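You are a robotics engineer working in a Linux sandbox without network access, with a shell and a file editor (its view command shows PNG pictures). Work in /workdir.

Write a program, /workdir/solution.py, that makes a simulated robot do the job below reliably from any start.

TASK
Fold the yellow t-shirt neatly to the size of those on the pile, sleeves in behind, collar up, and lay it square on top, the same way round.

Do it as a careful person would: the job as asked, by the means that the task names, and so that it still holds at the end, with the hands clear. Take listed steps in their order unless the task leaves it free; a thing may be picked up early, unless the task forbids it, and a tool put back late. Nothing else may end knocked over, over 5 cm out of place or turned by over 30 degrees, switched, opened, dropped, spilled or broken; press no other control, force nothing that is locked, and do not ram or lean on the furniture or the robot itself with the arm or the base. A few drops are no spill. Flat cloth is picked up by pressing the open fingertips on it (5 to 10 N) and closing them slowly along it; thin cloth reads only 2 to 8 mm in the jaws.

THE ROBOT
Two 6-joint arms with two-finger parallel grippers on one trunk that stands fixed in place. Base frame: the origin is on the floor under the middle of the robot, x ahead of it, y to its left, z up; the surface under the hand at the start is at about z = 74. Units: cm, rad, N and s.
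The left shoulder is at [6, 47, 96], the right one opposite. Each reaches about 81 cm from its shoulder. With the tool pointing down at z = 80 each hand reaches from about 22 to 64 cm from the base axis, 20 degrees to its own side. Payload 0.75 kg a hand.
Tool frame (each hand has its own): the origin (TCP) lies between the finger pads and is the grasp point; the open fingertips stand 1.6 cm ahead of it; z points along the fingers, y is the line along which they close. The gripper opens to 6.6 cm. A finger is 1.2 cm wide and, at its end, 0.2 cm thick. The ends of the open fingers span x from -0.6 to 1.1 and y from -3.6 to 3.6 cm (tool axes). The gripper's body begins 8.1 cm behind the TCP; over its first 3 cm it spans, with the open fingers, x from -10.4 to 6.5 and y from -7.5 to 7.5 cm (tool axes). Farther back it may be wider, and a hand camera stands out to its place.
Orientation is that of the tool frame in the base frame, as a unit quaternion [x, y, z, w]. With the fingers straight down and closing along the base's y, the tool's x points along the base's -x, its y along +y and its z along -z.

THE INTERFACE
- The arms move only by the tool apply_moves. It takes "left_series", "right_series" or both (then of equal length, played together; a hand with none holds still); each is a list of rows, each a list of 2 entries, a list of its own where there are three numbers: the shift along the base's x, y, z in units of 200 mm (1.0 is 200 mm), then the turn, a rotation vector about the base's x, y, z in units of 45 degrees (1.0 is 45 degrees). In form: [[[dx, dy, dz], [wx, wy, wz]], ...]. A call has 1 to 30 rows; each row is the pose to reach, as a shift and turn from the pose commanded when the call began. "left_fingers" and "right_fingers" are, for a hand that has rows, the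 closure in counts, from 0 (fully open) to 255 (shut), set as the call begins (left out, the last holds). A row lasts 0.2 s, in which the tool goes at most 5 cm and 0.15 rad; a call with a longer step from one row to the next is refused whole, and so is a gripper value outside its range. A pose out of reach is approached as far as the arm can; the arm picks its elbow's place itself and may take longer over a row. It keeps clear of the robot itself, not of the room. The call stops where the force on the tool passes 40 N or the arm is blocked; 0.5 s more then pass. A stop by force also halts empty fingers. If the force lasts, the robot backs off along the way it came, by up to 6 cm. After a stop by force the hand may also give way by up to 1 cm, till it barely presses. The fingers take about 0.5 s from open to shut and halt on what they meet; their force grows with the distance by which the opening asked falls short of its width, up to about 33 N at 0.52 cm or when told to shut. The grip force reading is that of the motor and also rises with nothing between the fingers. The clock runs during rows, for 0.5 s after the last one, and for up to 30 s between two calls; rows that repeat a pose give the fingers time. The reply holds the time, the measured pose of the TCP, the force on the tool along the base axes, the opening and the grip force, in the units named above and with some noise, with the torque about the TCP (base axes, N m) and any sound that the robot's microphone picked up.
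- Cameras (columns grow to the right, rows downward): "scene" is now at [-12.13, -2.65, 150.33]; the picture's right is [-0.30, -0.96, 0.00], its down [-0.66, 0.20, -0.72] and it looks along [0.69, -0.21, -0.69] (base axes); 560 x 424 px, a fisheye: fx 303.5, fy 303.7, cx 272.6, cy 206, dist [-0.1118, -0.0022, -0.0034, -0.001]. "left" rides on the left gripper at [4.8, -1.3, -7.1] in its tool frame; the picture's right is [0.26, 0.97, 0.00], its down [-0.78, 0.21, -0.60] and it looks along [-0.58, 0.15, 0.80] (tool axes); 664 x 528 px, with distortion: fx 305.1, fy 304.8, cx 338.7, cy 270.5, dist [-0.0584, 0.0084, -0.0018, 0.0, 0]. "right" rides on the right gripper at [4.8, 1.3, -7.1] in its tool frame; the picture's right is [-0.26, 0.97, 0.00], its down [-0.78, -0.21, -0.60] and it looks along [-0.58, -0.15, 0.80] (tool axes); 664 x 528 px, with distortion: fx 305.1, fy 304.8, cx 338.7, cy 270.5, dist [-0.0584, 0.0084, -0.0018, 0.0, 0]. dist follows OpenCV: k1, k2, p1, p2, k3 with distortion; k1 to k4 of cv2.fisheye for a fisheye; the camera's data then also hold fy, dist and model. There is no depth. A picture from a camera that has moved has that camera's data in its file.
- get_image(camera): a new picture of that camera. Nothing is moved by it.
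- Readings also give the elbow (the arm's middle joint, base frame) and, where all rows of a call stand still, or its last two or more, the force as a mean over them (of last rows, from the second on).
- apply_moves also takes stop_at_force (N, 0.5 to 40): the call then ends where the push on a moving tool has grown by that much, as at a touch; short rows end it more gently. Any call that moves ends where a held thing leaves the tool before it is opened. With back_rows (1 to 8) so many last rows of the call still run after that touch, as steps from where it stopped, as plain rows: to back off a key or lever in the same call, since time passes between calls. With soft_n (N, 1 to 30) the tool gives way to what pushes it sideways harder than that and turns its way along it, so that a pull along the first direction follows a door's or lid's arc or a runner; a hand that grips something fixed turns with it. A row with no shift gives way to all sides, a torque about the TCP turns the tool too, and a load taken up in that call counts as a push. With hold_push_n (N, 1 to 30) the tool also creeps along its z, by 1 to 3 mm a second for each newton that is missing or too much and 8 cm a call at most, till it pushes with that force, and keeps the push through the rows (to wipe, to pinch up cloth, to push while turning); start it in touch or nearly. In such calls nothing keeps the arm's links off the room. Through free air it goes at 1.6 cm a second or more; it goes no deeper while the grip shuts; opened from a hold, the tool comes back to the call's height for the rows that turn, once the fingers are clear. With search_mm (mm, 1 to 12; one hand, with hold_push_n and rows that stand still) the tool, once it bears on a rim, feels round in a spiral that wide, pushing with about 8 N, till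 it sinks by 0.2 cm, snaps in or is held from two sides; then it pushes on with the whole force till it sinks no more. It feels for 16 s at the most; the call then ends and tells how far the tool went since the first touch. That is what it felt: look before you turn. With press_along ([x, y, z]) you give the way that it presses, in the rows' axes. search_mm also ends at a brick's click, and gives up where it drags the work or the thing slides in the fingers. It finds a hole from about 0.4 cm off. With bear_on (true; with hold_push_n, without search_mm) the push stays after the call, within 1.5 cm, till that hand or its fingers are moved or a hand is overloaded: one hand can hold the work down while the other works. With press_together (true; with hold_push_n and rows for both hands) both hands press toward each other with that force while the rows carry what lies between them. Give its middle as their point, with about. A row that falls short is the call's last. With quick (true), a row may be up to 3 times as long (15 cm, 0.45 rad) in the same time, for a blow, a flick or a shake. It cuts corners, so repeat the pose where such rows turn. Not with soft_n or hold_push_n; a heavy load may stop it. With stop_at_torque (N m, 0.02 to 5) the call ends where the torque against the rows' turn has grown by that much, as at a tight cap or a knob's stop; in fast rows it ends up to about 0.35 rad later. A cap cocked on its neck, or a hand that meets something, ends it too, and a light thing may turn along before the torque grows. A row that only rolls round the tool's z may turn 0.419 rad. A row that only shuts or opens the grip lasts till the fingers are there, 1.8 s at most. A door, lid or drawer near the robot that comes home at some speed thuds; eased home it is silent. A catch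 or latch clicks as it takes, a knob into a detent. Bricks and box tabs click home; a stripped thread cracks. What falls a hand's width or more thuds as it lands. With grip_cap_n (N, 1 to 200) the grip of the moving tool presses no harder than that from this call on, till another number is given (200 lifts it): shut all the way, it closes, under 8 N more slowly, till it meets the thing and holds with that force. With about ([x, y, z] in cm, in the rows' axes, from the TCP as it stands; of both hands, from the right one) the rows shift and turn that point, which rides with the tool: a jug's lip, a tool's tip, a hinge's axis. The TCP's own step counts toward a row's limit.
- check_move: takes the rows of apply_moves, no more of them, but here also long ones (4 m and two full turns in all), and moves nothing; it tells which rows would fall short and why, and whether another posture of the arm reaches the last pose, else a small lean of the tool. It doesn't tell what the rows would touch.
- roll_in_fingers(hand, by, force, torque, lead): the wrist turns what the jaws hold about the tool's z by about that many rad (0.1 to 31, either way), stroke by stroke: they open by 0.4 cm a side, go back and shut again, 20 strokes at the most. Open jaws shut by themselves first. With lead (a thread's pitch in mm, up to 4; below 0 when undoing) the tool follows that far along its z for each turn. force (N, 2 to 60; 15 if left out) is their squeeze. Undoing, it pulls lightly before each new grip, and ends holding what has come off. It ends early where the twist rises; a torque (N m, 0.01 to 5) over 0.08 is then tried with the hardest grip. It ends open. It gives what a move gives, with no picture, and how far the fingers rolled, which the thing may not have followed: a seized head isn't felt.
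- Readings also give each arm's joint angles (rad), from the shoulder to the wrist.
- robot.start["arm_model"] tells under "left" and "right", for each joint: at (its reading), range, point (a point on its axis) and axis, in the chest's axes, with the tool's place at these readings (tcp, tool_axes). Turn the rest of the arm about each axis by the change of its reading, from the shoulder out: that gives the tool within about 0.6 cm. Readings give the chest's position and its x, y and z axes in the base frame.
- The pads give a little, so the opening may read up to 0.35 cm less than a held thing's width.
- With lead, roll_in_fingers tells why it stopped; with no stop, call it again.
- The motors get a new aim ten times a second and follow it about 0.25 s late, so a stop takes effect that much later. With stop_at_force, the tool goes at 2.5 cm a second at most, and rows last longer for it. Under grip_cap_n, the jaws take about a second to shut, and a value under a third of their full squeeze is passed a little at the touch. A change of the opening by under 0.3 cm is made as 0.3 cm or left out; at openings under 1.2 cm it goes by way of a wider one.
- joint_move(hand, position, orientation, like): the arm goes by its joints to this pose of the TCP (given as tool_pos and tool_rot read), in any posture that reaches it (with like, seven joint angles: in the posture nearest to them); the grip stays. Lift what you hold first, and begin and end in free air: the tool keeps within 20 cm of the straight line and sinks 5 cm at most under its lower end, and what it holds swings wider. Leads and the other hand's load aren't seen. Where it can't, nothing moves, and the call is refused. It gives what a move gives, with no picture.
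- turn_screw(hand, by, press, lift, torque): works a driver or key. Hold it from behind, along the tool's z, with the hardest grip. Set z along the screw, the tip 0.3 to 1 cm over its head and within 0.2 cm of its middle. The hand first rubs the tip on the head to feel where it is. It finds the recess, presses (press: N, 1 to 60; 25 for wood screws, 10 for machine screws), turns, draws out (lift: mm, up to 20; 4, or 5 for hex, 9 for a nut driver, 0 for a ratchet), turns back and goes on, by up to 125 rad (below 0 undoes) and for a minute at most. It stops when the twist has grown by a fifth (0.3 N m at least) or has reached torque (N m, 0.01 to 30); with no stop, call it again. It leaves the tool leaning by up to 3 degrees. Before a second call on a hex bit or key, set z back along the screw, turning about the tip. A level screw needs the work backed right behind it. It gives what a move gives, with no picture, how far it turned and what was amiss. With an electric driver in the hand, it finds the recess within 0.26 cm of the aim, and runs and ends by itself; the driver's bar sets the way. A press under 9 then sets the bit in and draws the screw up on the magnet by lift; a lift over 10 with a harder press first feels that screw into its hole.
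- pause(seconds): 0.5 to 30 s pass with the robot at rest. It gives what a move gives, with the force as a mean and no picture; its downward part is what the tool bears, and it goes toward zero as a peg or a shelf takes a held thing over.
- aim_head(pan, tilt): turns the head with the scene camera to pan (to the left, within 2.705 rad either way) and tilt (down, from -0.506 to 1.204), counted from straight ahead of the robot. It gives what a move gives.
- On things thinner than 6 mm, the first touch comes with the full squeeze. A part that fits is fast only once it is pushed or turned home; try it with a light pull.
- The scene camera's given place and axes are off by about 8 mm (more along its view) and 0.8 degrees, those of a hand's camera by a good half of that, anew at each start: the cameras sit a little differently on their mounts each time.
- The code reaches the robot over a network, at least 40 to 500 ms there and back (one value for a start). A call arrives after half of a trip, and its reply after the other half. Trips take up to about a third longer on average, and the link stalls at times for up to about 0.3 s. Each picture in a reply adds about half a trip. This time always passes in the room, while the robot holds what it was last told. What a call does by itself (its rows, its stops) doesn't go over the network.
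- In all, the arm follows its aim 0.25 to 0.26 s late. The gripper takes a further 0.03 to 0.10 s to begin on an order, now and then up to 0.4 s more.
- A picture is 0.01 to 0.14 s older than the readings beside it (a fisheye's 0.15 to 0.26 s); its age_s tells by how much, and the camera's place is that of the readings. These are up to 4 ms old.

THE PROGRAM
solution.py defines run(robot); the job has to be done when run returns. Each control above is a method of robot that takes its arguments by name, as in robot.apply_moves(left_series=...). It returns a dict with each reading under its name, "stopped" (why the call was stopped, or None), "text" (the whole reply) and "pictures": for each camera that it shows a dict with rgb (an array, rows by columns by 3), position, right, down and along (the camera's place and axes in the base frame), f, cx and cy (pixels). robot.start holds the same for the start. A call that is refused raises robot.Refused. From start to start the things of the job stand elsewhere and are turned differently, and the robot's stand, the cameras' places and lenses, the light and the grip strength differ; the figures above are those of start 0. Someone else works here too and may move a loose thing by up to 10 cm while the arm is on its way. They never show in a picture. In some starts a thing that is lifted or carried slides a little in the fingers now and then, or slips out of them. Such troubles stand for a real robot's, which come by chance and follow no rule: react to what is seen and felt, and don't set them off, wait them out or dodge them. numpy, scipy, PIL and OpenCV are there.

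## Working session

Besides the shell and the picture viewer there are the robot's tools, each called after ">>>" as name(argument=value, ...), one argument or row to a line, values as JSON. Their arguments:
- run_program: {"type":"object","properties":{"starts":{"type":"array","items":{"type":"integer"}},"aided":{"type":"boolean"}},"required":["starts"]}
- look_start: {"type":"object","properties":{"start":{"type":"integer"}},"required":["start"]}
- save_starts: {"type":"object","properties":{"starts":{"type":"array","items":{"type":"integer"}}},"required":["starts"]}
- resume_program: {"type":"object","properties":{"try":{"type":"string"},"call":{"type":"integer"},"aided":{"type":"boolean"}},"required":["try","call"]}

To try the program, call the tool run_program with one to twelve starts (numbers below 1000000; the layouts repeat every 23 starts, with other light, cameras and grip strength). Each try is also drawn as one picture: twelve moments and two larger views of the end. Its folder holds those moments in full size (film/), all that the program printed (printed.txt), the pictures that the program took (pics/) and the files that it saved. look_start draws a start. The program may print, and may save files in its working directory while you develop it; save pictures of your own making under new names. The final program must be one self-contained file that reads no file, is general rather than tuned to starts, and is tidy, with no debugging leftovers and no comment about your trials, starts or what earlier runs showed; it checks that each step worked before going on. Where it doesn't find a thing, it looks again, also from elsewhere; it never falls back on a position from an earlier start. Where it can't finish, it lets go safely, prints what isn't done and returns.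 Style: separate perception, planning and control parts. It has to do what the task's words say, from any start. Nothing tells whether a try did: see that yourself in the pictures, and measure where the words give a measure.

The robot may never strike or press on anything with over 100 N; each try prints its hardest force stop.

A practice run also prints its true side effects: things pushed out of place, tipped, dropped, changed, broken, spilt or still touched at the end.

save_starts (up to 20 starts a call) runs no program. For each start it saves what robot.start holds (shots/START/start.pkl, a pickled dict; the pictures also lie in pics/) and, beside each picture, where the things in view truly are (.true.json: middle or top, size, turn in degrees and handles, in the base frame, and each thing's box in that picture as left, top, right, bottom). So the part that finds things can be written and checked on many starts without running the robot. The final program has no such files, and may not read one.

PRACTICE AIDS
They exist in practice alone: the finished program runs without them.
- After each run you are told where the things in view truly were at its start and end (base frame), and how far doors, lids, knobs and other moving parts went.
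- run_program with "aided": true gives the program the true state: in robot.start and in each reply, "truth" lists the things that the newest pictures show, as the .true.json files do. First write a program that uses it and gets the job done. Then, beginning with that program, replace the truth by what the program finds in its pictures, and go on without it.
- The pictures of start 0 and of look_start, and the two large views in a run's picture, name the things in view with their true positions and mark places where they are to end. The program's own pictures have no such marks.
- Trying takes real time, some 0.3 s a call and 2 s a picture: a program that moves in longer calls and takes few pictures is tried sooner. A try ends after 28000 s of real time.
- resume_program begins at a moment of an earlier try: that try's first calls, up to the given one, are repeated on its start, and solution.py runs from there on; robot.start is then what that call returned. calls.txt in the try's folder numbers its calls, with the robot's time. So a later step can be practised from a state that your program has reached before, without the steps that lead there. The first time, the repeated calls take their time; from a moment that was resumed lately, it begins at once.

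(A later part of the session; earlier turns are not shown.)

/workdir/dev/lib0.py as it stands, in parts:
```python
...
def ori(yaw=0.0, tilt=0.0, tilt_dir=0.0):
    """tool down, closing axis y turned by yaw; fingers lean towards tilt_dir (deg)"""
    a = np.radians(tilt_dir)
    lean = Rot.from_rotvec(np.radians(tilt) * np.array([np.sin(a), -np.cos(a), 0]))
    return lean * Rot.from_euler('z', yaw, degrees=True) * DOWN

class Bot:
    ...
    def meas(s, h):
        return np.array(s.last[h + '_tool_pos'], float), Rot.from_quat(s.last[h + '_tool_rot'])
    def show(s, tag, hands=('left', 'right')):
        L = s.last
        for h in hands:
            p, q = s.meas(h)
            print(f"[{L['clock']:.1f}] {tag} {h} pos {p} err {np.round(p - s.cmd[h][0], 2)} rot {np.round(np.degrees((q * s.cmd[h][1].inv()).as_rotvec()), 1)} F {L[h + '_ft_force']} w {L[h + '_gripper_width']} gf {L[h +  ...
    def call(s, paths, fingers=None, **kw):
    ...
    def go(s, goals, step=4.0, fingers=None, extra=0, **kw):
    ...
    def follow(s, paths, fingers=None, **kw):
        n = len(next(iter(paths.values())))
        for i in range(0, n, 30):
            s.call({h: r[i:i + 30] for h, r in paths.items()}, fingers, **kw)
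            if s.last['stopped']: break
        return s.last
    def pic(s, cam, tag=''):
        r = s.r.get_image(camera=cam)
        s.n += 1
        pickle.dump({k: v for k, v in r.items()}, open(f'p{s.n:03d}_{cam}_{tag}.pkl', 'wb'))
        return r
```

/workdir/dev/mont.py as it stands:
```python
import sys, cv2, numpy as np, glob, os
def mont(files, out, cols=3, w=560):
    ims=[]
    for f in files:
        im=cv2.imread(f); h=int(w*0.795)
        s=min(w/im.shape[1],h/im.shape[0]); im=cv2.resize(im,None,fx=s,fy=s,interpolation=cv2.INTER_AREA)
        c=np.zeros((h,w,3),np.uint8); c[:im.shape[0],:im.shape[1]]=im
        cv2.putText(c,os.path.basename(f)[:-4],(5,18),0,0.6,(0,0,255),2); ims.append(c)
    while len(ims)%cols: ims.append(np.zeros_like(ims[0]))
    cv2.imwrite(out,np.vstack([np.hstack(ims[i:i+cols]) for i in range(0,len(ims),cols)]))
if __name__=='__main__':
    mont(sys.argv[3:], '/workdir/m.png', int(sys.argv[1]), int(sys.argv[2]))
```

View /workdir/m.png

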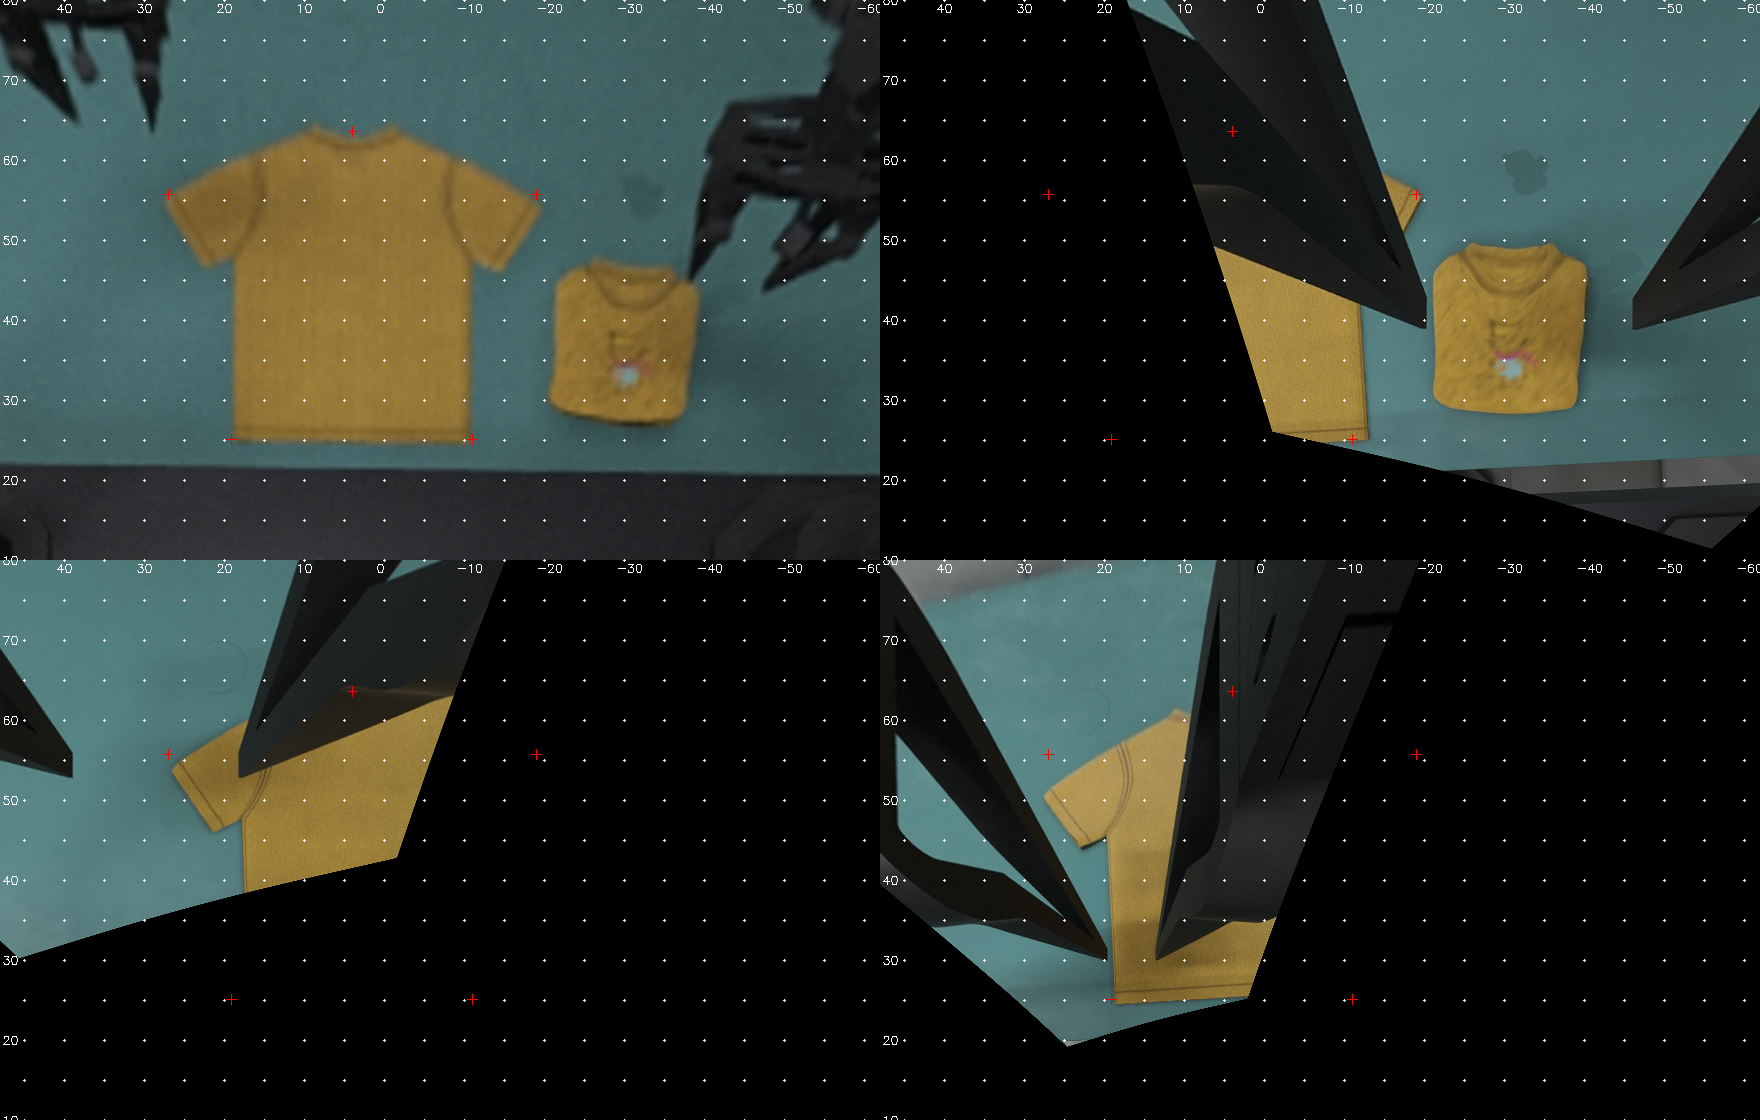

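```bash
cd /workdir/dev; cat > lib1.py <<'EOF'
SH = {'left': np.array([6, 47, 96.]), 'right': np.array([6, -47, 96.])}
def counts(w): return int(np.clip(round(255 * (1 - w / 6.6)), 0, 255))
def reach_ori(h, p, yaw, rmax=59.0):
    d = np.array(p[:2]) - SH[h][:2]; az = np.degrees(np.arctan2(d[1], d[0]))
    for t in range(0, 55, 1):
        q = ori(yaw, t, az)
        if np.linalg.norm(np.array(p) - 20 * q.apply([0, 0, 1]) - SH[h]) <= rmax: break
    return q
def reach_flat(h, p, yaw, rmax=59.0):
    """lean only about the closing axis"""
    d = np.array(p[:2]) - SH[h][:2]
    dirn = yaw if np.cos(np.radians(yaw)) * d[0] + np.sin(np.radians(yaw)) * d[1] > 0 else yaw + 180
    for t in range(0, 55, 1):
        q = ori(yaw, t, dirn)
        if np.linalg.norm(np.array(p) - 20 * q.apply([0, 0, 1]) - SH[h]) <= rmax: break
    return q
def tcp(tip, q): return np.array(tip, float) - 1.6 * q.apply([0, 0, 1])
def tip(b, h):
    p, q = b.meas(h); return p + 1.6 * q.apply([0, 0, 1])
def truth(b, r=None):
    for t in (r or b.last).get('truth', []):
        if t['name'] == 'yellow t-shirt': print('   TRUTH', {k: v for k, v in t.items() if k in ('centre', 'own_corners', 'neck', 'top_z', 'lies_open')})
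def settle(b, goals):
    """correct the command so that the measured TCP is at the goal"""
    for h in goals:
        b.cmd[h] = (b.meas(h)[0], b.cmd[h][1])
    b.go(goals)
def pinch(b, spec, force=7, cap=25):
    """spec: hand -> (tip xy, q, opening, shift xy)"""
    hs = list(spec)
    g = lambda z: {h: (tcp([*s[0], z], s[1]), s[1]) for h, s in spec.items()}
    b.go(g(80), fingers={h: counts(s[2]) for h, s in spec.items()})
    b.go(g(76.5), step=2); b.show('above', hs)
    settle(b, g(75.2)); b.show('settled', hs)
    b.go({h: b.cmd[h] for h in hs}, extra=4, hold_push_n=force); b.show('press', hs)
    for h in hs: b.pic(h, 'press')
    rows = {h: [(b.cmd[h][0] + np.array([*spec[h][3], 0]) * min(1, k / 3), b.cmd[h][1]) for k in range(1, 7)] for h in hs}
    b.call(rows, fingers={h: 255 for h in hs}, hold_push_n=force, grip_cap_n=cap); b.show('closed', hs)
    for h in hs:
        b.cmd[h] = (b.cmd[h][0] - [0, 0, 1.0], b.cmd[h][1]); b.pic(h, 'closed')
def arc(b, spec, n=16, zend=75.8, mid=True):
    """spec: hand -> (end tip xy, end q, height)"""
    rows = {}
    for h, (e, q1, H) in spec.items():
        t0 = tip(b, h); q0 = b.cmd[h][1]; rv = (q1 * q0.inv()).as_rotvec(); rows[h] = []
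        for k in range(1, n + 1):
            a = np.pi * k / n; s = (1 - np.cos(a)) / 2; s = 0.5 * s + 0.5 * k / n
            q = Rot.from_rotvec(rv * k / n) * q0
            rows[h].append((tcp([*(t0[:2] + (np.array(e) - t0[:2]) * s), t0[2] + (zend - t0[2]) * k / n + H * np.sin(a)], q), q))
    b.follow({h: r[:n // 2] for h, r in rows.items()}); b.show('mid', list(spec))
    if mid:
        for h in spec: b.pic(h, 'mid')
    b.follow({h: r[n // 2:] for h, r in rows.items()}); b.show('end', list(spec))
    for h in spec: b.pic(h, 'end')
def release(b, hs, w=3, away=(0, 0)):
    b.go({h: b.cmd[h] for h in hs}, extra=1, fingers={h: counts(w) for h in hs})
    b.go({h: (b.cmd[h][0] + [*away, 7], b.cmd[h][1]) for h in hs}, step=2); b.show('up', hs)
    for h in hs: b.pic(h, 'rel')
def park(b):
    b.go({'left': ([30, 32, 100], ori(-20)), 'right': ([30, -32, 100], ori(20))}, step=4.8); b.show('park')
    truth(b, b.pic('scene', 'park'))
EOF
cat > e2.py <<'EOF'
def run(robot):
    b = Bot(robot); t = time.time()
    key = round(robot.start['left_tool_pos'][0])
    robot.aim_head(pan=0.0, tilt=0.9)
    x0, y0 = 25.1, 4.0
    P = lambda u, v: np.array([x0 + u, y0 + v])
    if key == 32:   # slide
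        c0, c1 = P(20, 0), np.array([44, 8.])
        off = {'left': np.array([7, 9.]), 'right': np.array([-8, -9.])}
        def pose(h, s, z):
            a = np.radians(90 * s); R = np.array([[np.cos(a), -np.sin(a)], [np.sin(a), np.cos(a)]])
            return np.array([*(c0 + (c1 - c0) * s + R @ off[h]), z]), ori(-45 + 90 * s)
        b.go({h: pose(h, 0, 82) for h in off}); b.go({h: pose(h, 0, 78) for h in off}); b.show('above')
        settle(b, {h: pose(h, 0, 77) for h in off})
        b.go({h: b.cmd[h] for h in off}, extra=4, hold_push_n=4); b.show('press')
        for s0 in (0, 0.5):
            z = {h: b.cmd[h][0][2] for h in off}
            b.call({h: [pose(h, s0 + k / 24, z[h]) for k in range(1, 13)] for h in off}, hold_push_n=4); b.show('slide')
            truth(b, b.pic('scene')); b.pic('left'); b.pic('right')
        release(b, list(off), 6.6)
        park(b)
    elif key == 39:  # one hand after the other
        h = 'left'
        pinch(b, {h: (P(28.5, 20.8), ori(-27), 3.5, (0, 0))})
        e = P(28.5, 18 - 20.8); arc(b, {h: (e, reach_ori(h, [*e, 77], -10), 9)}); release(b, [h])
        truth(b, b.pic('scene'))
        pinch(b, {h: (P(2, 14.0), ori(0), 3.5, (0, -1.2))})
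        arc(b, {h: (P(2, 4), ori(0, 25, 90), 4)}, n=10); release(b, [h])
        park(b)
    else:  # two hands
        l, r = P(28.5, 20.8), P(2.5, 14)
        pinch(b, {'left': (l, ori(-27), 3.5, (0, -1.0)), 'right': (r, reach_flat('right', [*r, 76], 80), 3.0, (0, 0))})
        e, f = P(28.5, 18 - 20.8), P(2.5, 4)
        arc(b, {'left': (e, reach_ori('left', [*e, 77], -10), 9), 'right': (f, reach_ori('right', [*f, 77], 80), 4)})
        release(b, ['left', 'right'])
        park(b)
    print(time.time() - t)
EOF
cat lib0.py lib1.py e2.py > ../solution.py
```

```text
(no output)
```

>>> run_program(
  starts=[6,21,9],
  aided=true,
)

```text
start 6: the program ran to its end; ended at 26 s after 19 calls; force stops 0; side effects: none; picture: runs/005_start6/film.png
truly, at the start (base frame, cm): yellow t-shirt middle [45.6, 4.0, 74.2], its own corners (two of the hem, then the upper outer ends) [[25.1, -11.1, 74.2], [25.1, 19.1, 74.3], [55.7, 27.0, 74.3], [55.7, -19.0, 74.3]], the middle of its top edge [63.6, 4.0, 74.2], 100% lying open; folded yellow t-shirt middle [36.8, -29.3, 77.0], turned -95.0 degrees; folded yellow t-shirt middle [37.2, -30.0, 75.0], turned -98.0 degrees
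truly, at the end (base frame, cm): yellow t-shirt middle [44.5, 5.8, 74.4], its own corners (two of the hem, then the upper outer ends) [[47.7, -17.5, 74.2], [21.9, -1.9, 74.2], [33.6, 28.5, 74.2], [63.5, -5.2, 74.2]], the middle of its top edge [55.2, 17.6, 74.2], 94% lying open; folded yellow t-shirt middle [36.8, -29.3, 77.0], turned -95.0 degrees; folded yellow t-shirt middle [37.2, -30.0, 75.0], turned -98.0 degrees
[5.3] above left pos [51.87 13.25 78.4 ] err [-0.23  0.25  0.4 ] rot [-0.6  0.3  0.3] F [2.6, -1.6, 1.6] w 6.59 gf 0.2 stop None
[5.3] above right pos [37.05 -5.22 78.55] err [-0.05 -0.22  0.55] rot [-0.7 -0.7 -0. ] F [0.0, -0.4, 1.2] w 6.59 gf 0.1 stop None
[8.3] press left pos [51.94 13.13 76.05] err [0. 0. 0.] rot [-0.6  0.4  0.3] F [-6.8, 5.4, 7.0] w 6.59 gf 0.1 stop None
[8.3] press right pos [37.04 -5.08 75.8 ] err [0. 0. 0.] rot [-0.6 -0.8 -0.2] F [-4.1, -5.2, 8.7] w 6.59 gf 0.1 stop None
[11.8] slide left pos [43.62 17.18 76.01] err [0. 0. 0.] rot [-0.8 -0.6  0.6] F [7.7, -4.5, 7.0] w 6.59 gf 0.1 stop None
[11.8] slide right pos [44.94 -5.62 75.91] err [0. 0. 0.] rot [ 0.5 -0.3 -0.2] F [-6.5, -5.7, 5.6] w 6.59 gf 0.1 stop None
   TRUTH {'centre': [44.8, 5.2, 74.4], 'top_z': 77.1, 'own_corners': [[40.0, -17.6, 74.2], [20.6, 5.4, 74.3], [41.9, 30.2, 74.3], [60.5, -11.2, 74.3]], 'lies_open': 0.96, 'neck': [59.1, 13.1, 74.2]}
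[15.7] slide left pos [39.5  17.13 76.  ] err [0. 0. 0.] rot [ -0.1  -0.8 -25.8] F [7.4, -3.4, 6.3] w 6.59 gf 0.0 stop None
[15.7] slide right pos [48.58 -4.59 75.96] err [0. 0. 0.] rot [  0.9  -0.3 -28. ] F [-8.8, -7.3, 5.7] w 6.59 gf 0.0 stop None
   TRUTH {'centre': [44.6, 5.7, 74.4], 'top_z': 77.1, 'own_corners': [[47.7, -17.5, 74.2], [22.0, -1.8, 74.3], [34.1, 28.6, 74.3], [63.4, -5.6, 74.2]], 'lies_open': 0.94, 'neck': [55.5, 17.3, 74.2]}
[20.7] up left pos [38.35 17.56 81.18] err [-1.15  0.43 -1.82] rot [  1.3   1.8 -26.1] F [0.0, 0.7, -2.5] w 6.59 gf 0.1 stop None
[20.7] up right pos [48.3  -5.17 79.68] err [-0.28 -0.58 -3.28] rot [ -1.7   1.4 -28. ] F [1.7, 1.3, -3.0] w 6.59 gf 0.1 stop None
[25.0] park left pos [29.6  31.47 99.68] err [-0.4  -0.53 -0.32] rot [ -0.7   0.9 -26.4] F [3.4, -3.4, 0.2] w 6.59 gf 0.0 stop None
[25.0] park right pos [ 30.72 -31.83  99.31] err [ 0.72  0.17 -0.69] rot [  0.3   0.2 -27.8] F [4.0, 3.1, 1.2] w 6.59 gf 0.0 stop None
   TRUTH {'centre': [44.5, 5.8, 74.4], 'top_z': 77.1, 'own_corners': [[47.7, -17.5, 74.2], [21.9, -1.9, 74.2], [33.6, 28.5, 74.2], [63.5, -5.2, 74.2]], 'lies_open': 0.94, 'neck': [55.2, 17.6, 74.2]}
126.24951267242432

start 21: the program crashed; ended at 11 s after 11 calls; force stops 0; side effects: none; picture: runs/005_start21/film.png
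truly, at the start (base frame, cm): yellow t-shirt middle [45.6, 4.0, 74.2], its own corners (two of the hem, then the upper outer ends) [[25.1, -11.1, 74.2], [25.1, 19.1, 74.3], [55.7, 27.0, 74.3], [55.7, -19.0, 74.3]], the middle of its top edge [63.6, 4.0, 74.2], 100% lying open; folded yellow t-shirt middle [35.4, -27.4, 77.0], turned -100.0 degrees; folded yellow t-shirt middle [35.7, -28.2, 75.0], turned -103.0 degrees
truly, at the end (base frame, cm): yellow t-shirt middle [45.6, 4.0, 74.2], its own corners (two of the hem, then the upper outer ends) [[25.1, -11.0, 74.2], [25.1, 19.1, 74.2], [55.1, 26.4, 74.1], [55.7, -19.0, 74.3]], the middle of its top edge [63.6, 4.0, 74.2], 100% lying open; folded yellow t-shirt middle [35.4, -27.4, 77.0], turned -100.0 degrees; folded yellow t-shirt middle [35.7, -28.2, 75.0], turned -103.0 degrees
[3.9] above left pos [53.35 24.84 78.49] err [-0.25  0.04  0.39] rot [-0.7  0.   0. ] F [1.5, -0.2, 2.0] w 3.5 gf 0.0 stop None
[4.6] settled left pos [53.25 24.91 76.55] err [-0.35  0.11 -0.25] rot [-0.3  0.6  0. ] F [-3.7, 2.3, 1.6] w 3.5 gf 0.0 stop None
[6.2] press left pos [53.51 24.8  75.83] err [0. 0. 0.] rot [-0.7 -0.1  0. ] F [-5.3, 2.3, 10.5] w 3.5 gf 0.0 stop None
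[8.9] closed left pos [53.81 24.93 75.76] err [0. 0. 0.] rot [-0.9 -0.4  0.1] F [-5.2, 1.8, 8.7] w 0.12 gf 32.8 stop None
[10.8] mid left pos [52.86 21.61 79.46] err [0. 0. 0.] rot [ 5.5  6.1 -5.1] F [-1.0, 1.2, -0.4] w 0.0 gf 26.2 stop stopped in row 4 (left hand): the held thing left the tool; the commanded pose is now the measured one
Traceback (most recent call last):
  File "solution.py", line 144, in run
    e = P(28.5, 18 - 20.8); arc(b, {h: (e, reach_ori(h, [*e, 77], -10), 9)}); release(b, [h])
                            ~~~^^^^^^^^^^^^^^^^^^^^^^^^^^^^^^^^^^^^^^^^^^^^^
  File "solution.py", line 111, in arc
    b.follow({h: r[n // 2:] for h, r in rows.items()}); b.show('end', list(spec))
    ~~~~~~~~^^^^^^^^^^^^^^^^^^^^^^^^^^^^^^^^^^^^^^^^^^
  File "solution.py", line 51, in follow
    s.call({h: r[i:i + 30] for h, r in paths.items()}, fingers, **kw)
    ~~~~~~^^^^^^^^^^^^^^^^^^^^^^^^^^^^^^^^^^^^^^^^^^^^^^^^^^^^^^^^^^^
  File "solution.py", line 31, in call
    s.last = s.r.apply_moves(**args)
             ~~~~~~~~~~~~~~~^^^^^^^^
Refused: row 1 steps farther than a row can; nothing moved

start 9: the program ran to its end; ended at 26 s after 22 calls; force stops 0; side effects: none; picture: runs/005_start9/film.png
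truly, at the start (base frame, cm): yellow t-shirt middle [45.6, 4.0, 74.2], its own corners (two of the hem, then the upper outer ends) [[25.1, -11.1, 74.2], [25.1, 19.1, 74.3], [55.7, 27.0, 74.3], [55.7, -19.0, 74.3]], the middle of its top edge [63.6, 4.0, 74.2], 100% lying open; folded yellow t-shirt middle [39.4, -30.7, 77.0], turned -120.0 degrees; folded yellow t-shirt middle [39.0, -31.4, 75.0], turned -122.0 degrees
truly, at the end (base frame, cm): yellow t-shirt middle [43.9, 0.8, 74.6], its own corners (two of the hem, then the upper outer ends) [[24.1, -10.7, 74.2], [25.8, 7.8, 74.7], [53.6, 3.1, 76.0], [54.9, -17.0, 74.2]], the middle of its top edge [61.3, 6.5, 74.2], 68% lying open; folded yellow t-shirt middle [39.4, -30.7, 77.0], turned -120.0 degrees; folded yellow t-shirt middle [39.0, -31.4, 75.0], turned -122.0 degrees
[5.7] above left pos [53.56 24.64 78.8 ] err [-0.04 -0.16  0.7 ] rot [-0.8  0.1  0. ] F [1.7, -1.7, 1.3] w 3.52 gf 0.1 stop None
[5.7] above right pos [27.6  16.94 78.31] err [ 0.13 -0.3   0.41] rot [0.  1.  0.4] F [-0.9, 0.1, 2.0] w 3.0 gf 0.1 stop None
[6.7] settled left pos [53.61 24.73 76.77] err [ 0.01 -0.07 -0.03] rot [-0.7  0.   0. ] F [1.9, -1.4, 2.4] w 3.52 gf 0.0 stop None
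[6.7] settled right pos [27.45 16.93 76.37] err [-0.02 -0.31 -0.23] rot [-0.4  1.1  0.2] F [-4.0, -11.0, 4.0] w 3.0 gf 0.0 stop None
[8.5] press left pos [53.78 24.72 75.84] err [0. 0. 0.] rot [-1.  -0.3 -0.1] F [-0.9, 0.6, 10.3] w 3.52 gf 0.0 stop None
[8.5] press right pos [27.62 17.75 76.35] err [0. 0. 0.] rot [0.8 0.8 0.3] F [-4.1, -12.6, 7.0] w 3.0 gf 0.1 stop None
[11.5] closed left pos [53.73 24.25 75.86] err [0. 0. 0.] rot [-0.9 -0.4  0.1] F [-6.9, 4.1, 7.6] w 0.32 gf 33.1 stop None
[11.5] closed right pos [27.75 18.19 76.32] err [0. 0. 0.] rot [1.3 0.5 0.4] F [-4.1, -12.8, 8.9] w 0.28 gf 33.2 stop None
[14.8] mid left pos [53.07 12.92 85.42] err [-0.41 -0.01 -0.18] rot [-0.1  0.7 -0.6] F [-8.1, 5.6, -0.7] w 0.32 gf 33.3 stop None
[14.8] mid right pos [27.21 12.49 78.24] err [-0.45 -0.6  -2.67] rot [-1.4  1.9  0.1] F [5.4, 12.3, -2.4] w 0.28 gf 33.2 stop None
[18.0] end left pos [52.76  1.76 77.07] err [-0.43  0.16 -0.22] rot [ 0.3  0.7 -0.4] F [-8.9, 8.1, 3.1] w 0.32 gf 32.8 stop None
[18.0] end right pos [27.22  7.59 77.3 ] err [-0.37 -0.38 -0.1 ] rot [0.1 1.2 0.1] F [-4.0, -10.5, 0.9] w 0.28 gf 33.1 stop None
[22.2] up left pos [52.46  1.97 81.07] err [-0.73  0.37 -3.22] rot [ 1.7  2.1 -0.5] F [-1.2, 1.7, -3.3] w 3.0 gf 0.0 stop None
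[22.2] up right pos [27.04  7.11 81.48] err [-0.55 -0.86 -2.92] rot [-2.3  2.2  0.1] F [-1.1, -1.5, -3.0] w 3.0 gf 0.0 stop None
[25.5] park left pos [ 30.2   31.24 100.28] err [ 0.2  -0.76  0.28] rot [-0.6  0.5 -0.1] F [3.5, -2.5, 2.0] w 3.0 gf 0.0 stop None
[25.5] park right pos [ 29.83 -31.61  99.96] err [-0.17  0.39 -0.04] rot [0.9 0.4 0.3] F [4.7, 2.5, 1.3] w 3.0 gf 0.1 stop None
   TRUTH {'centre': [43.9, 0.8, 74.6], 'top_z': 77.0, 'own_corners': [[24.1, -10.7, 74.2], [25.8, 7.8, 74.7], [53.6, 3.1, 76.0], [54.9, -17.0, 74.2]], 'lies_open': 0.68, 'neck': [61.3, 6.5, 74.2]}
153.68445873260498
```

```bash
ls /workdir/runs
```

```text
002_start1
004_start6
005_start21
005_start6
005_start9
```

```bash
cd /workdir/runs; ls 005_start6/pics/*.png 005_start9/pics/*.png 005_start21/pics/*.png | tr '\n' ' '; python3 ../dev/mont.py 3 600 $(ls 005_start6/pics/*.png | tail -n +4)
```

```text
005_start21/pics/000_left.png 005_start21/pics/000_right.png 005_start21/pics/000_scene.png 005_start21/pics/007_left.png 005_start21/pics/009_left.png 005_start21/pics/011_left.png 005_start6/pics/000_left.png 005_start6/pics/000_right.png 005_start6/pics/000_scene.png 005_start6/pics/009_scene.png 005_start6/pics/010_left.png 005_start6/pics/011_right.png 005_start6/pics/013_scene.png 005_start6/pics/014_left.png 005_start6/pics/015_right.png 005_start6/pics/018_left.png 005_start6/pics/020_right.png 005_start6/pics/022_scene.png 005_start9/pics/000_left.png 005_start9/pics/000_right.png 005_start9/pics/000_scene.png 005_start9/pics/007_left.png 005_start9/pics/008_right.png 005_start9/pics/011_left.png 005_start9/pics/012_right.png 005_start9/pics/014_left.png 005_start9/pics/015_right.png 005_start9/pics/018_left.png 005_start9/pics/019_right.png 005_start9/pics/022_left.png 005_start9/pics/023_right.png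 005_start9/pics/026_scene.png 
```

View /workdir/m.png

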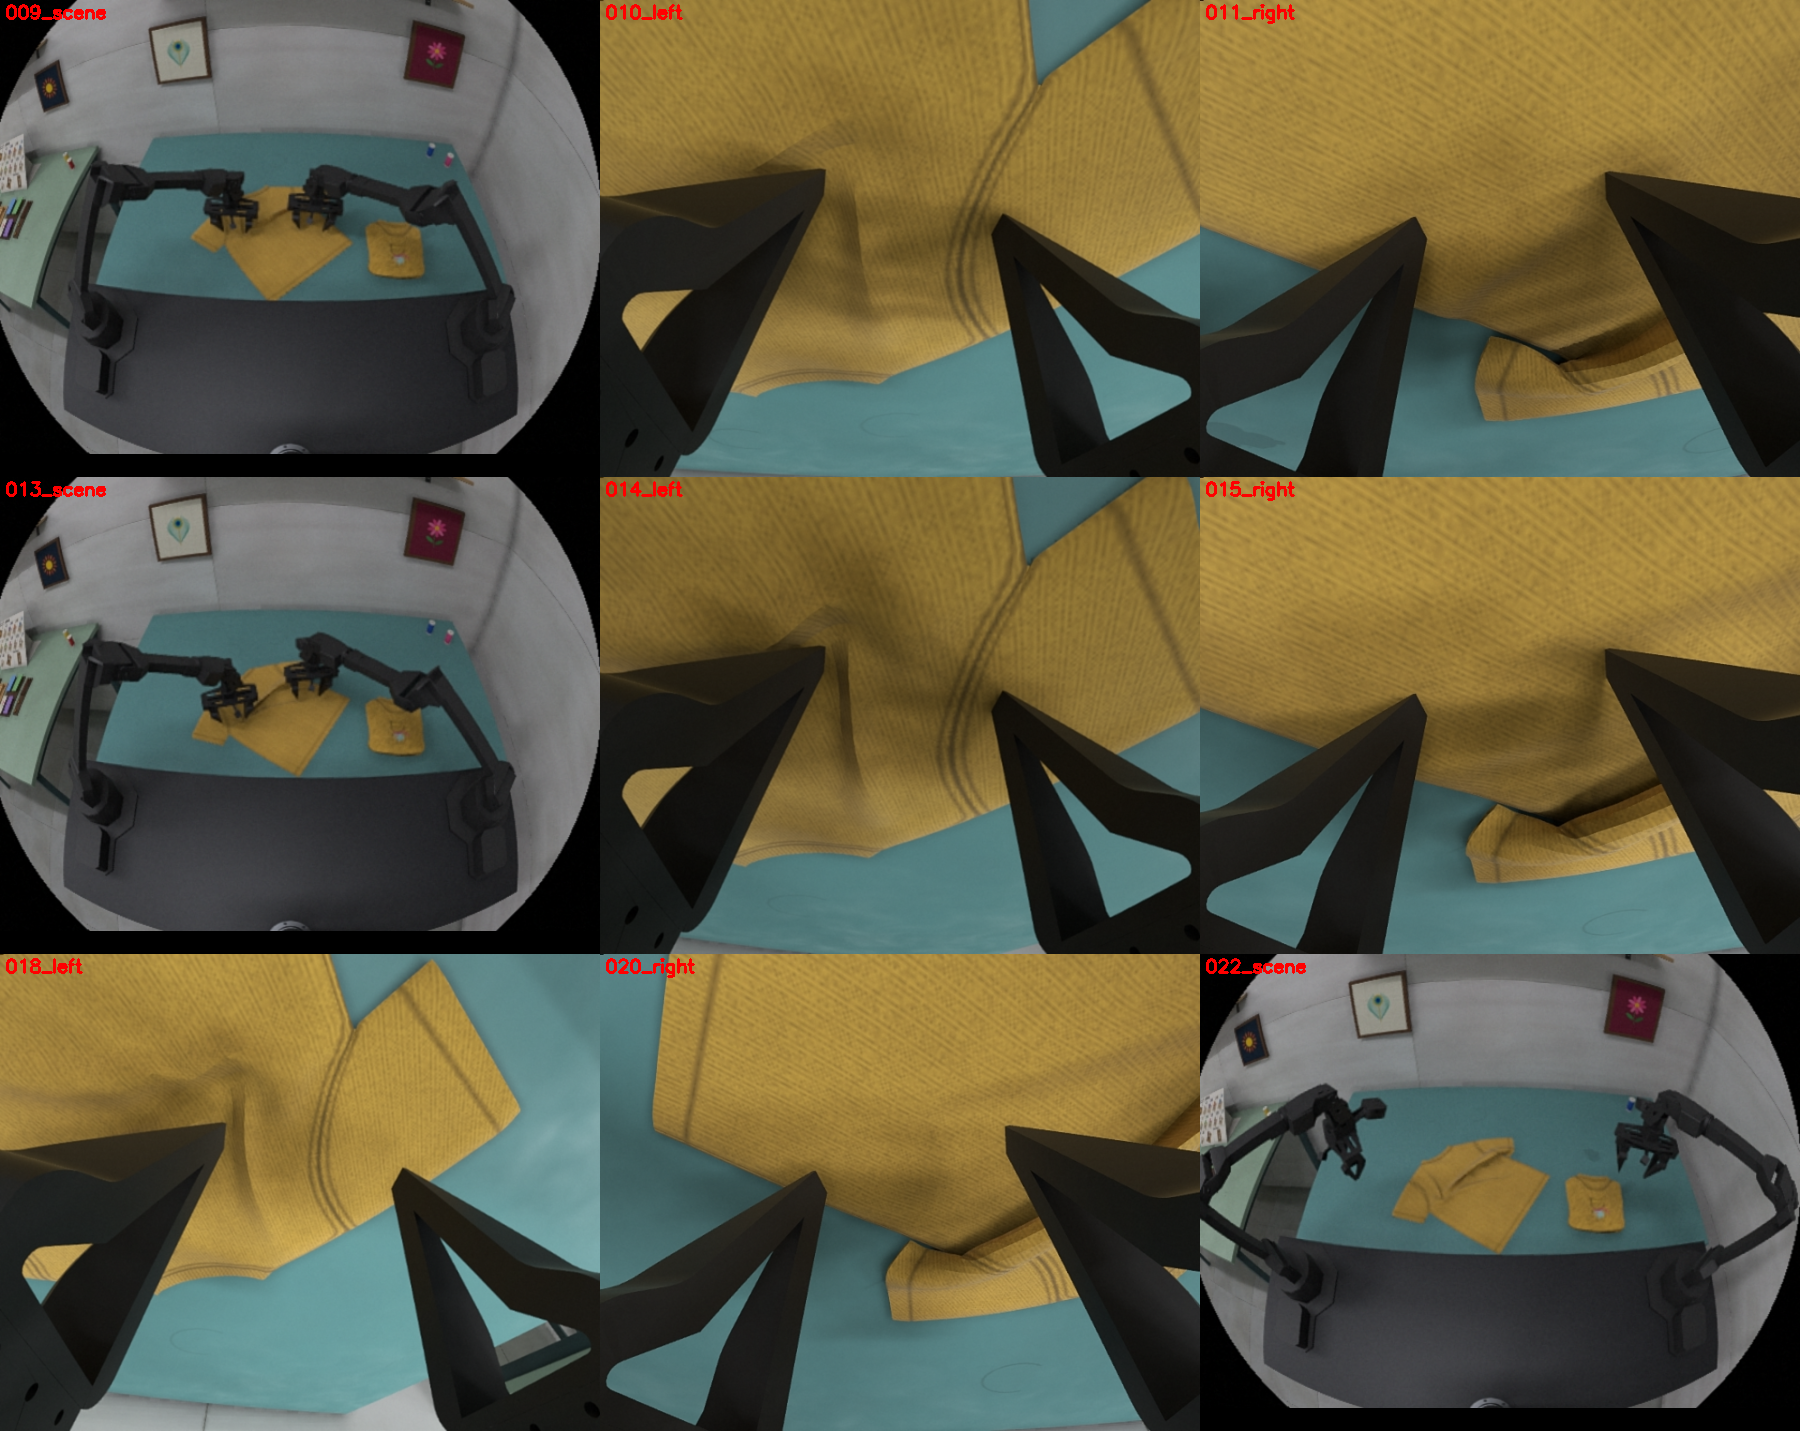

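```bash
cd /workdir/runs; python3 ../dev/mont.py 4 480 $(ls 005_start9/pics/*.png | tail -n +4) 005_start21/pics/007_left.png 005_start21/pics/009_left.png 005_start21/pics/011_left.png; cat 005_start9/calls.txt | tr '\n' ';'
```

```text
1 1.5 s aim_head;2 4.6 s apply_moves;3 5.7 s apply_moves;4 6.7 s apply_moves;5 8.5 s apply_moves;6 8.7 s get_image;7 9.3 s get_image;8 11.5 s apply_moves;9 11.8 s get_image;10 12.2 s get_image;11 14.8 s apply_moves;12 15.0 s get_image;13 15.4 s get_image;14 18.0 s apply_moves;15 18.3 s get_image;16 18.6 s get_image;17 20.6 s apply_moves;18 22.2 s apply_moves;19 22.4 s get_image;20 22.8 s get_image;21 25.5 s apply_moves;22 25.8 s get_image;
```

View /workdir/m.png

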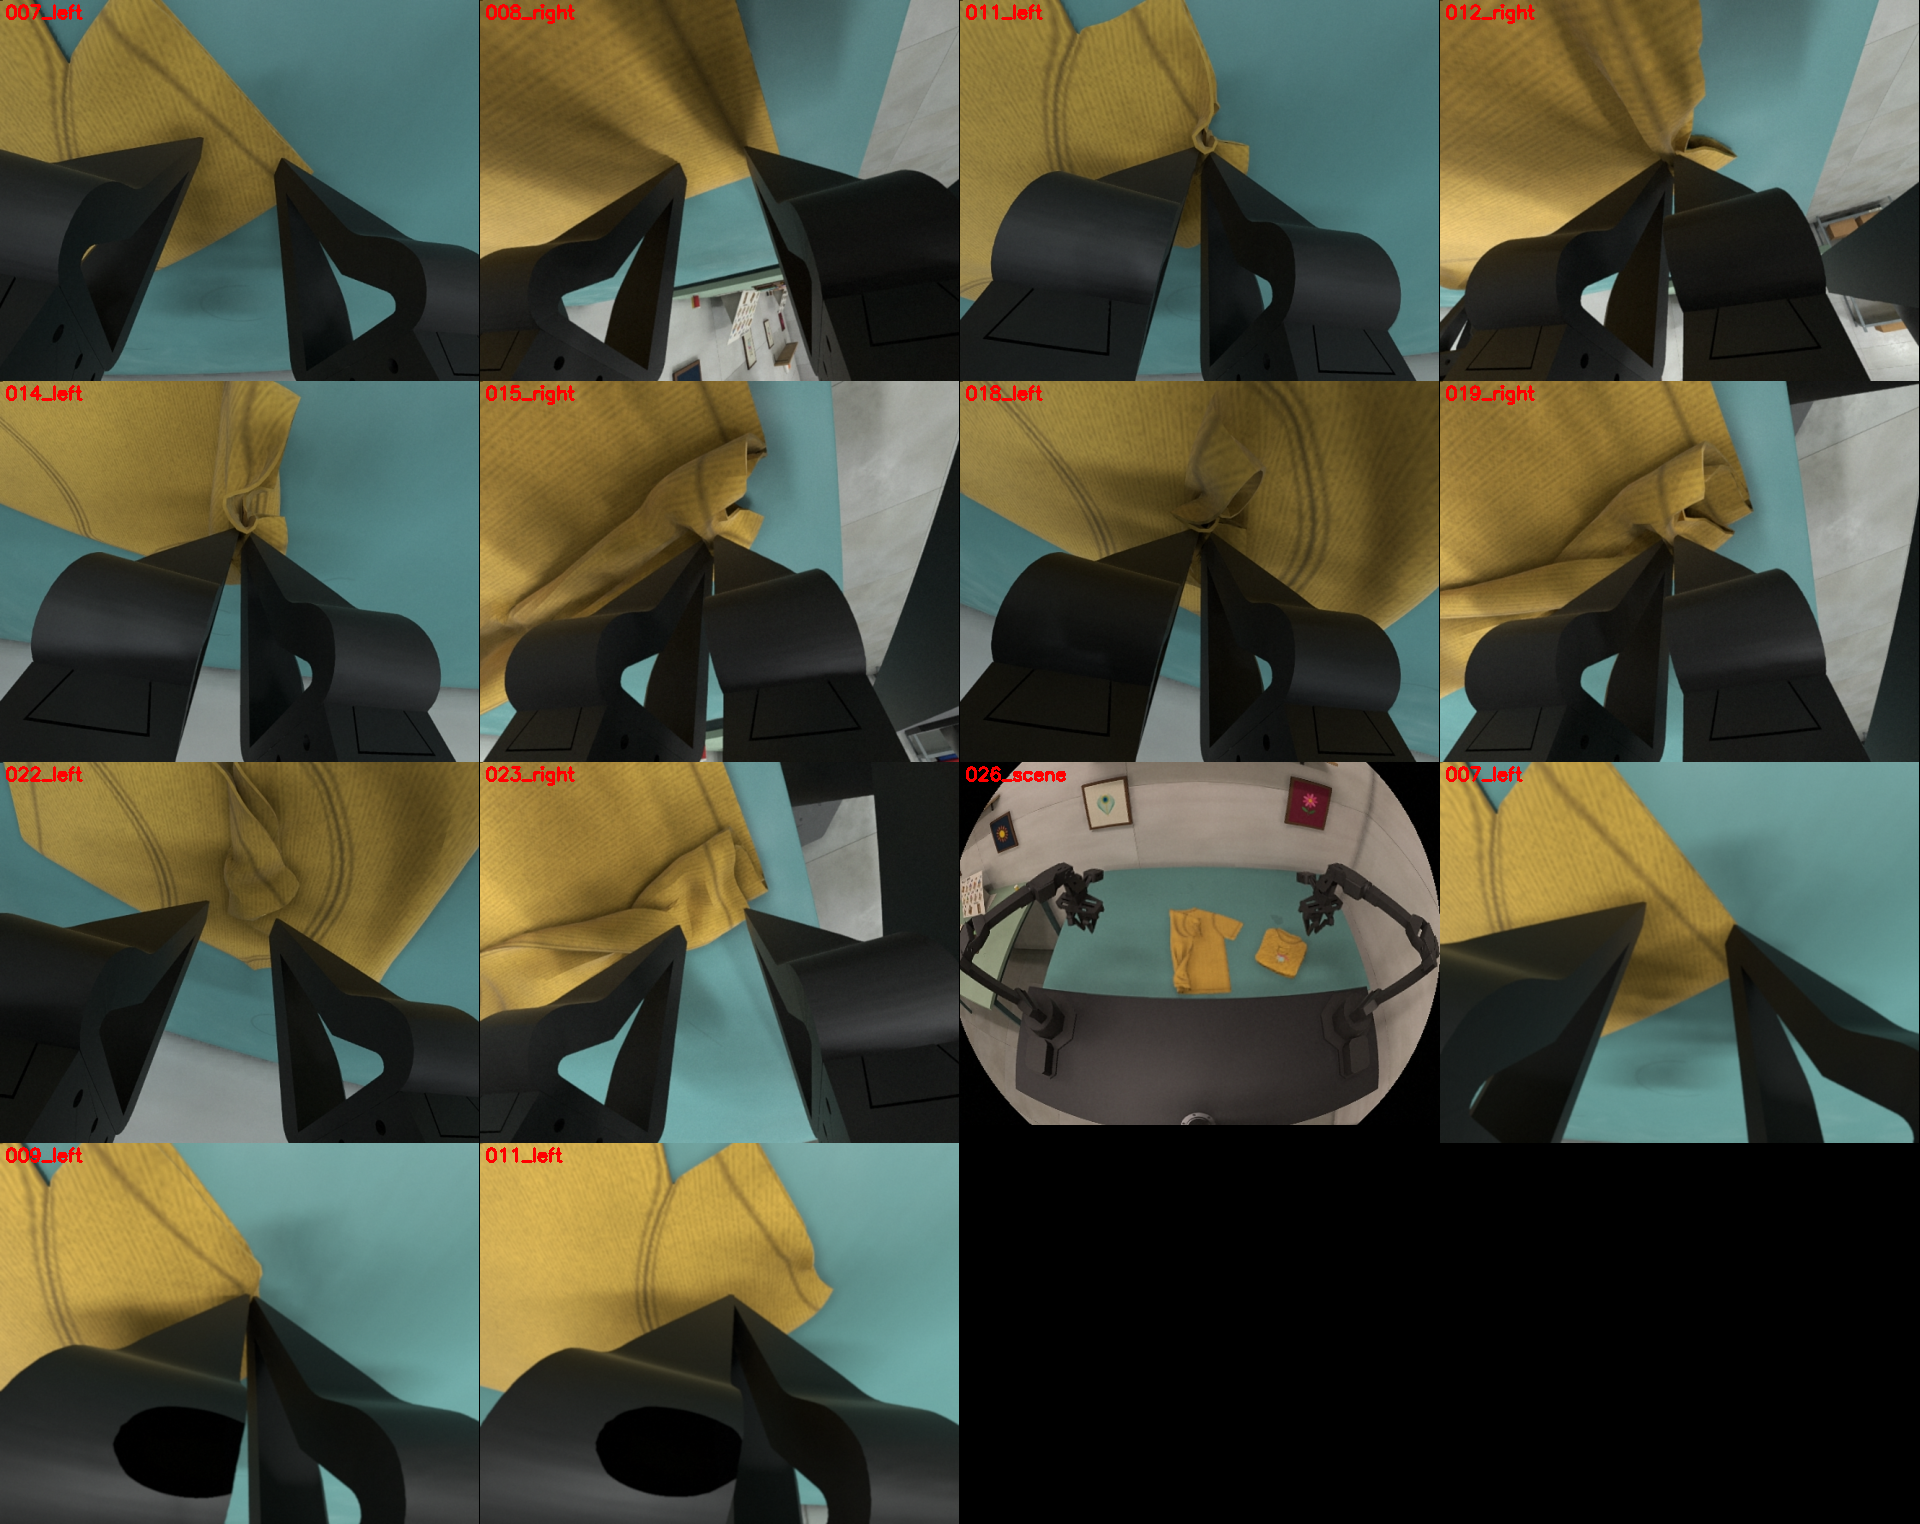

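```bash
cd /workdir/dev; cat > e3.py <<'EOF'
def run(robot):
    b = Bot(robot); log = []
    rng = np.random.default_rng(int(robot.start['left_tool_pos'][0] * 100))
    def rec(tag):
        log.append((tag, {h: (b.cmd[h][0].copy(), b.cmd[h][1].as_quat()) for h in b.cmd}, {k: v for k, v in b.last.items() if k not in ('pictures', 'text', 'truth')}))
    rec('start')
    for i in range(8):
        g = {}
        for h, s in (('left', 1), ('right', -1)):
            p = np.array([rng.uniform(28, 58), s * rng.uniform(12, 32), rng.uniform(84, 98)])
            g[h] = (p, reach_ori(h, p, rng.uniform(-60, 60), 56))
        b.go(g, step=4.5, extra=1); rec('big')
        for j in range(2):
            b.go({h: (b.cmd[h][0] + rng.uniform(-1, 1, 3) * [2.5, 2.5, 2.5], b.cmd[h][1]) for h in g}, step=1.5, extra=1); rec('small')
    h = 'left'
    for xy in ([30, 30], [55, 36]):
        b.go({h: ([*xy, 82], ori())}); rec('above')
        for z in (77, 75, 74, 73, 72, 74, 76, 78):
            b.go({h: ([*xy, z], ori())}, step=2, extra=1); rec('press'); b.show(f'z{z}', [h])
    c = b.cmd[h]
    b.go({h: b.cmd[h]}, extra=4, hold_push_n=7); b.cmd[h] = c; rec('hold'); b.show('hold', [h])
    b.last = robot.pause(seconds=0.5); rec('after'); b.show('after', [h])
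    b.go({h: (c[0] + [0, 0, 8], c[1])}, extra=1); rec('up'); b.show('up', [h])
    pickle.dump((robot.start['arm_model'], log), open('log.pkl', 'wb'))
EOF
cat lib0.py lib1.py e3.py > ../solution.py
```

```text
(no output)
```

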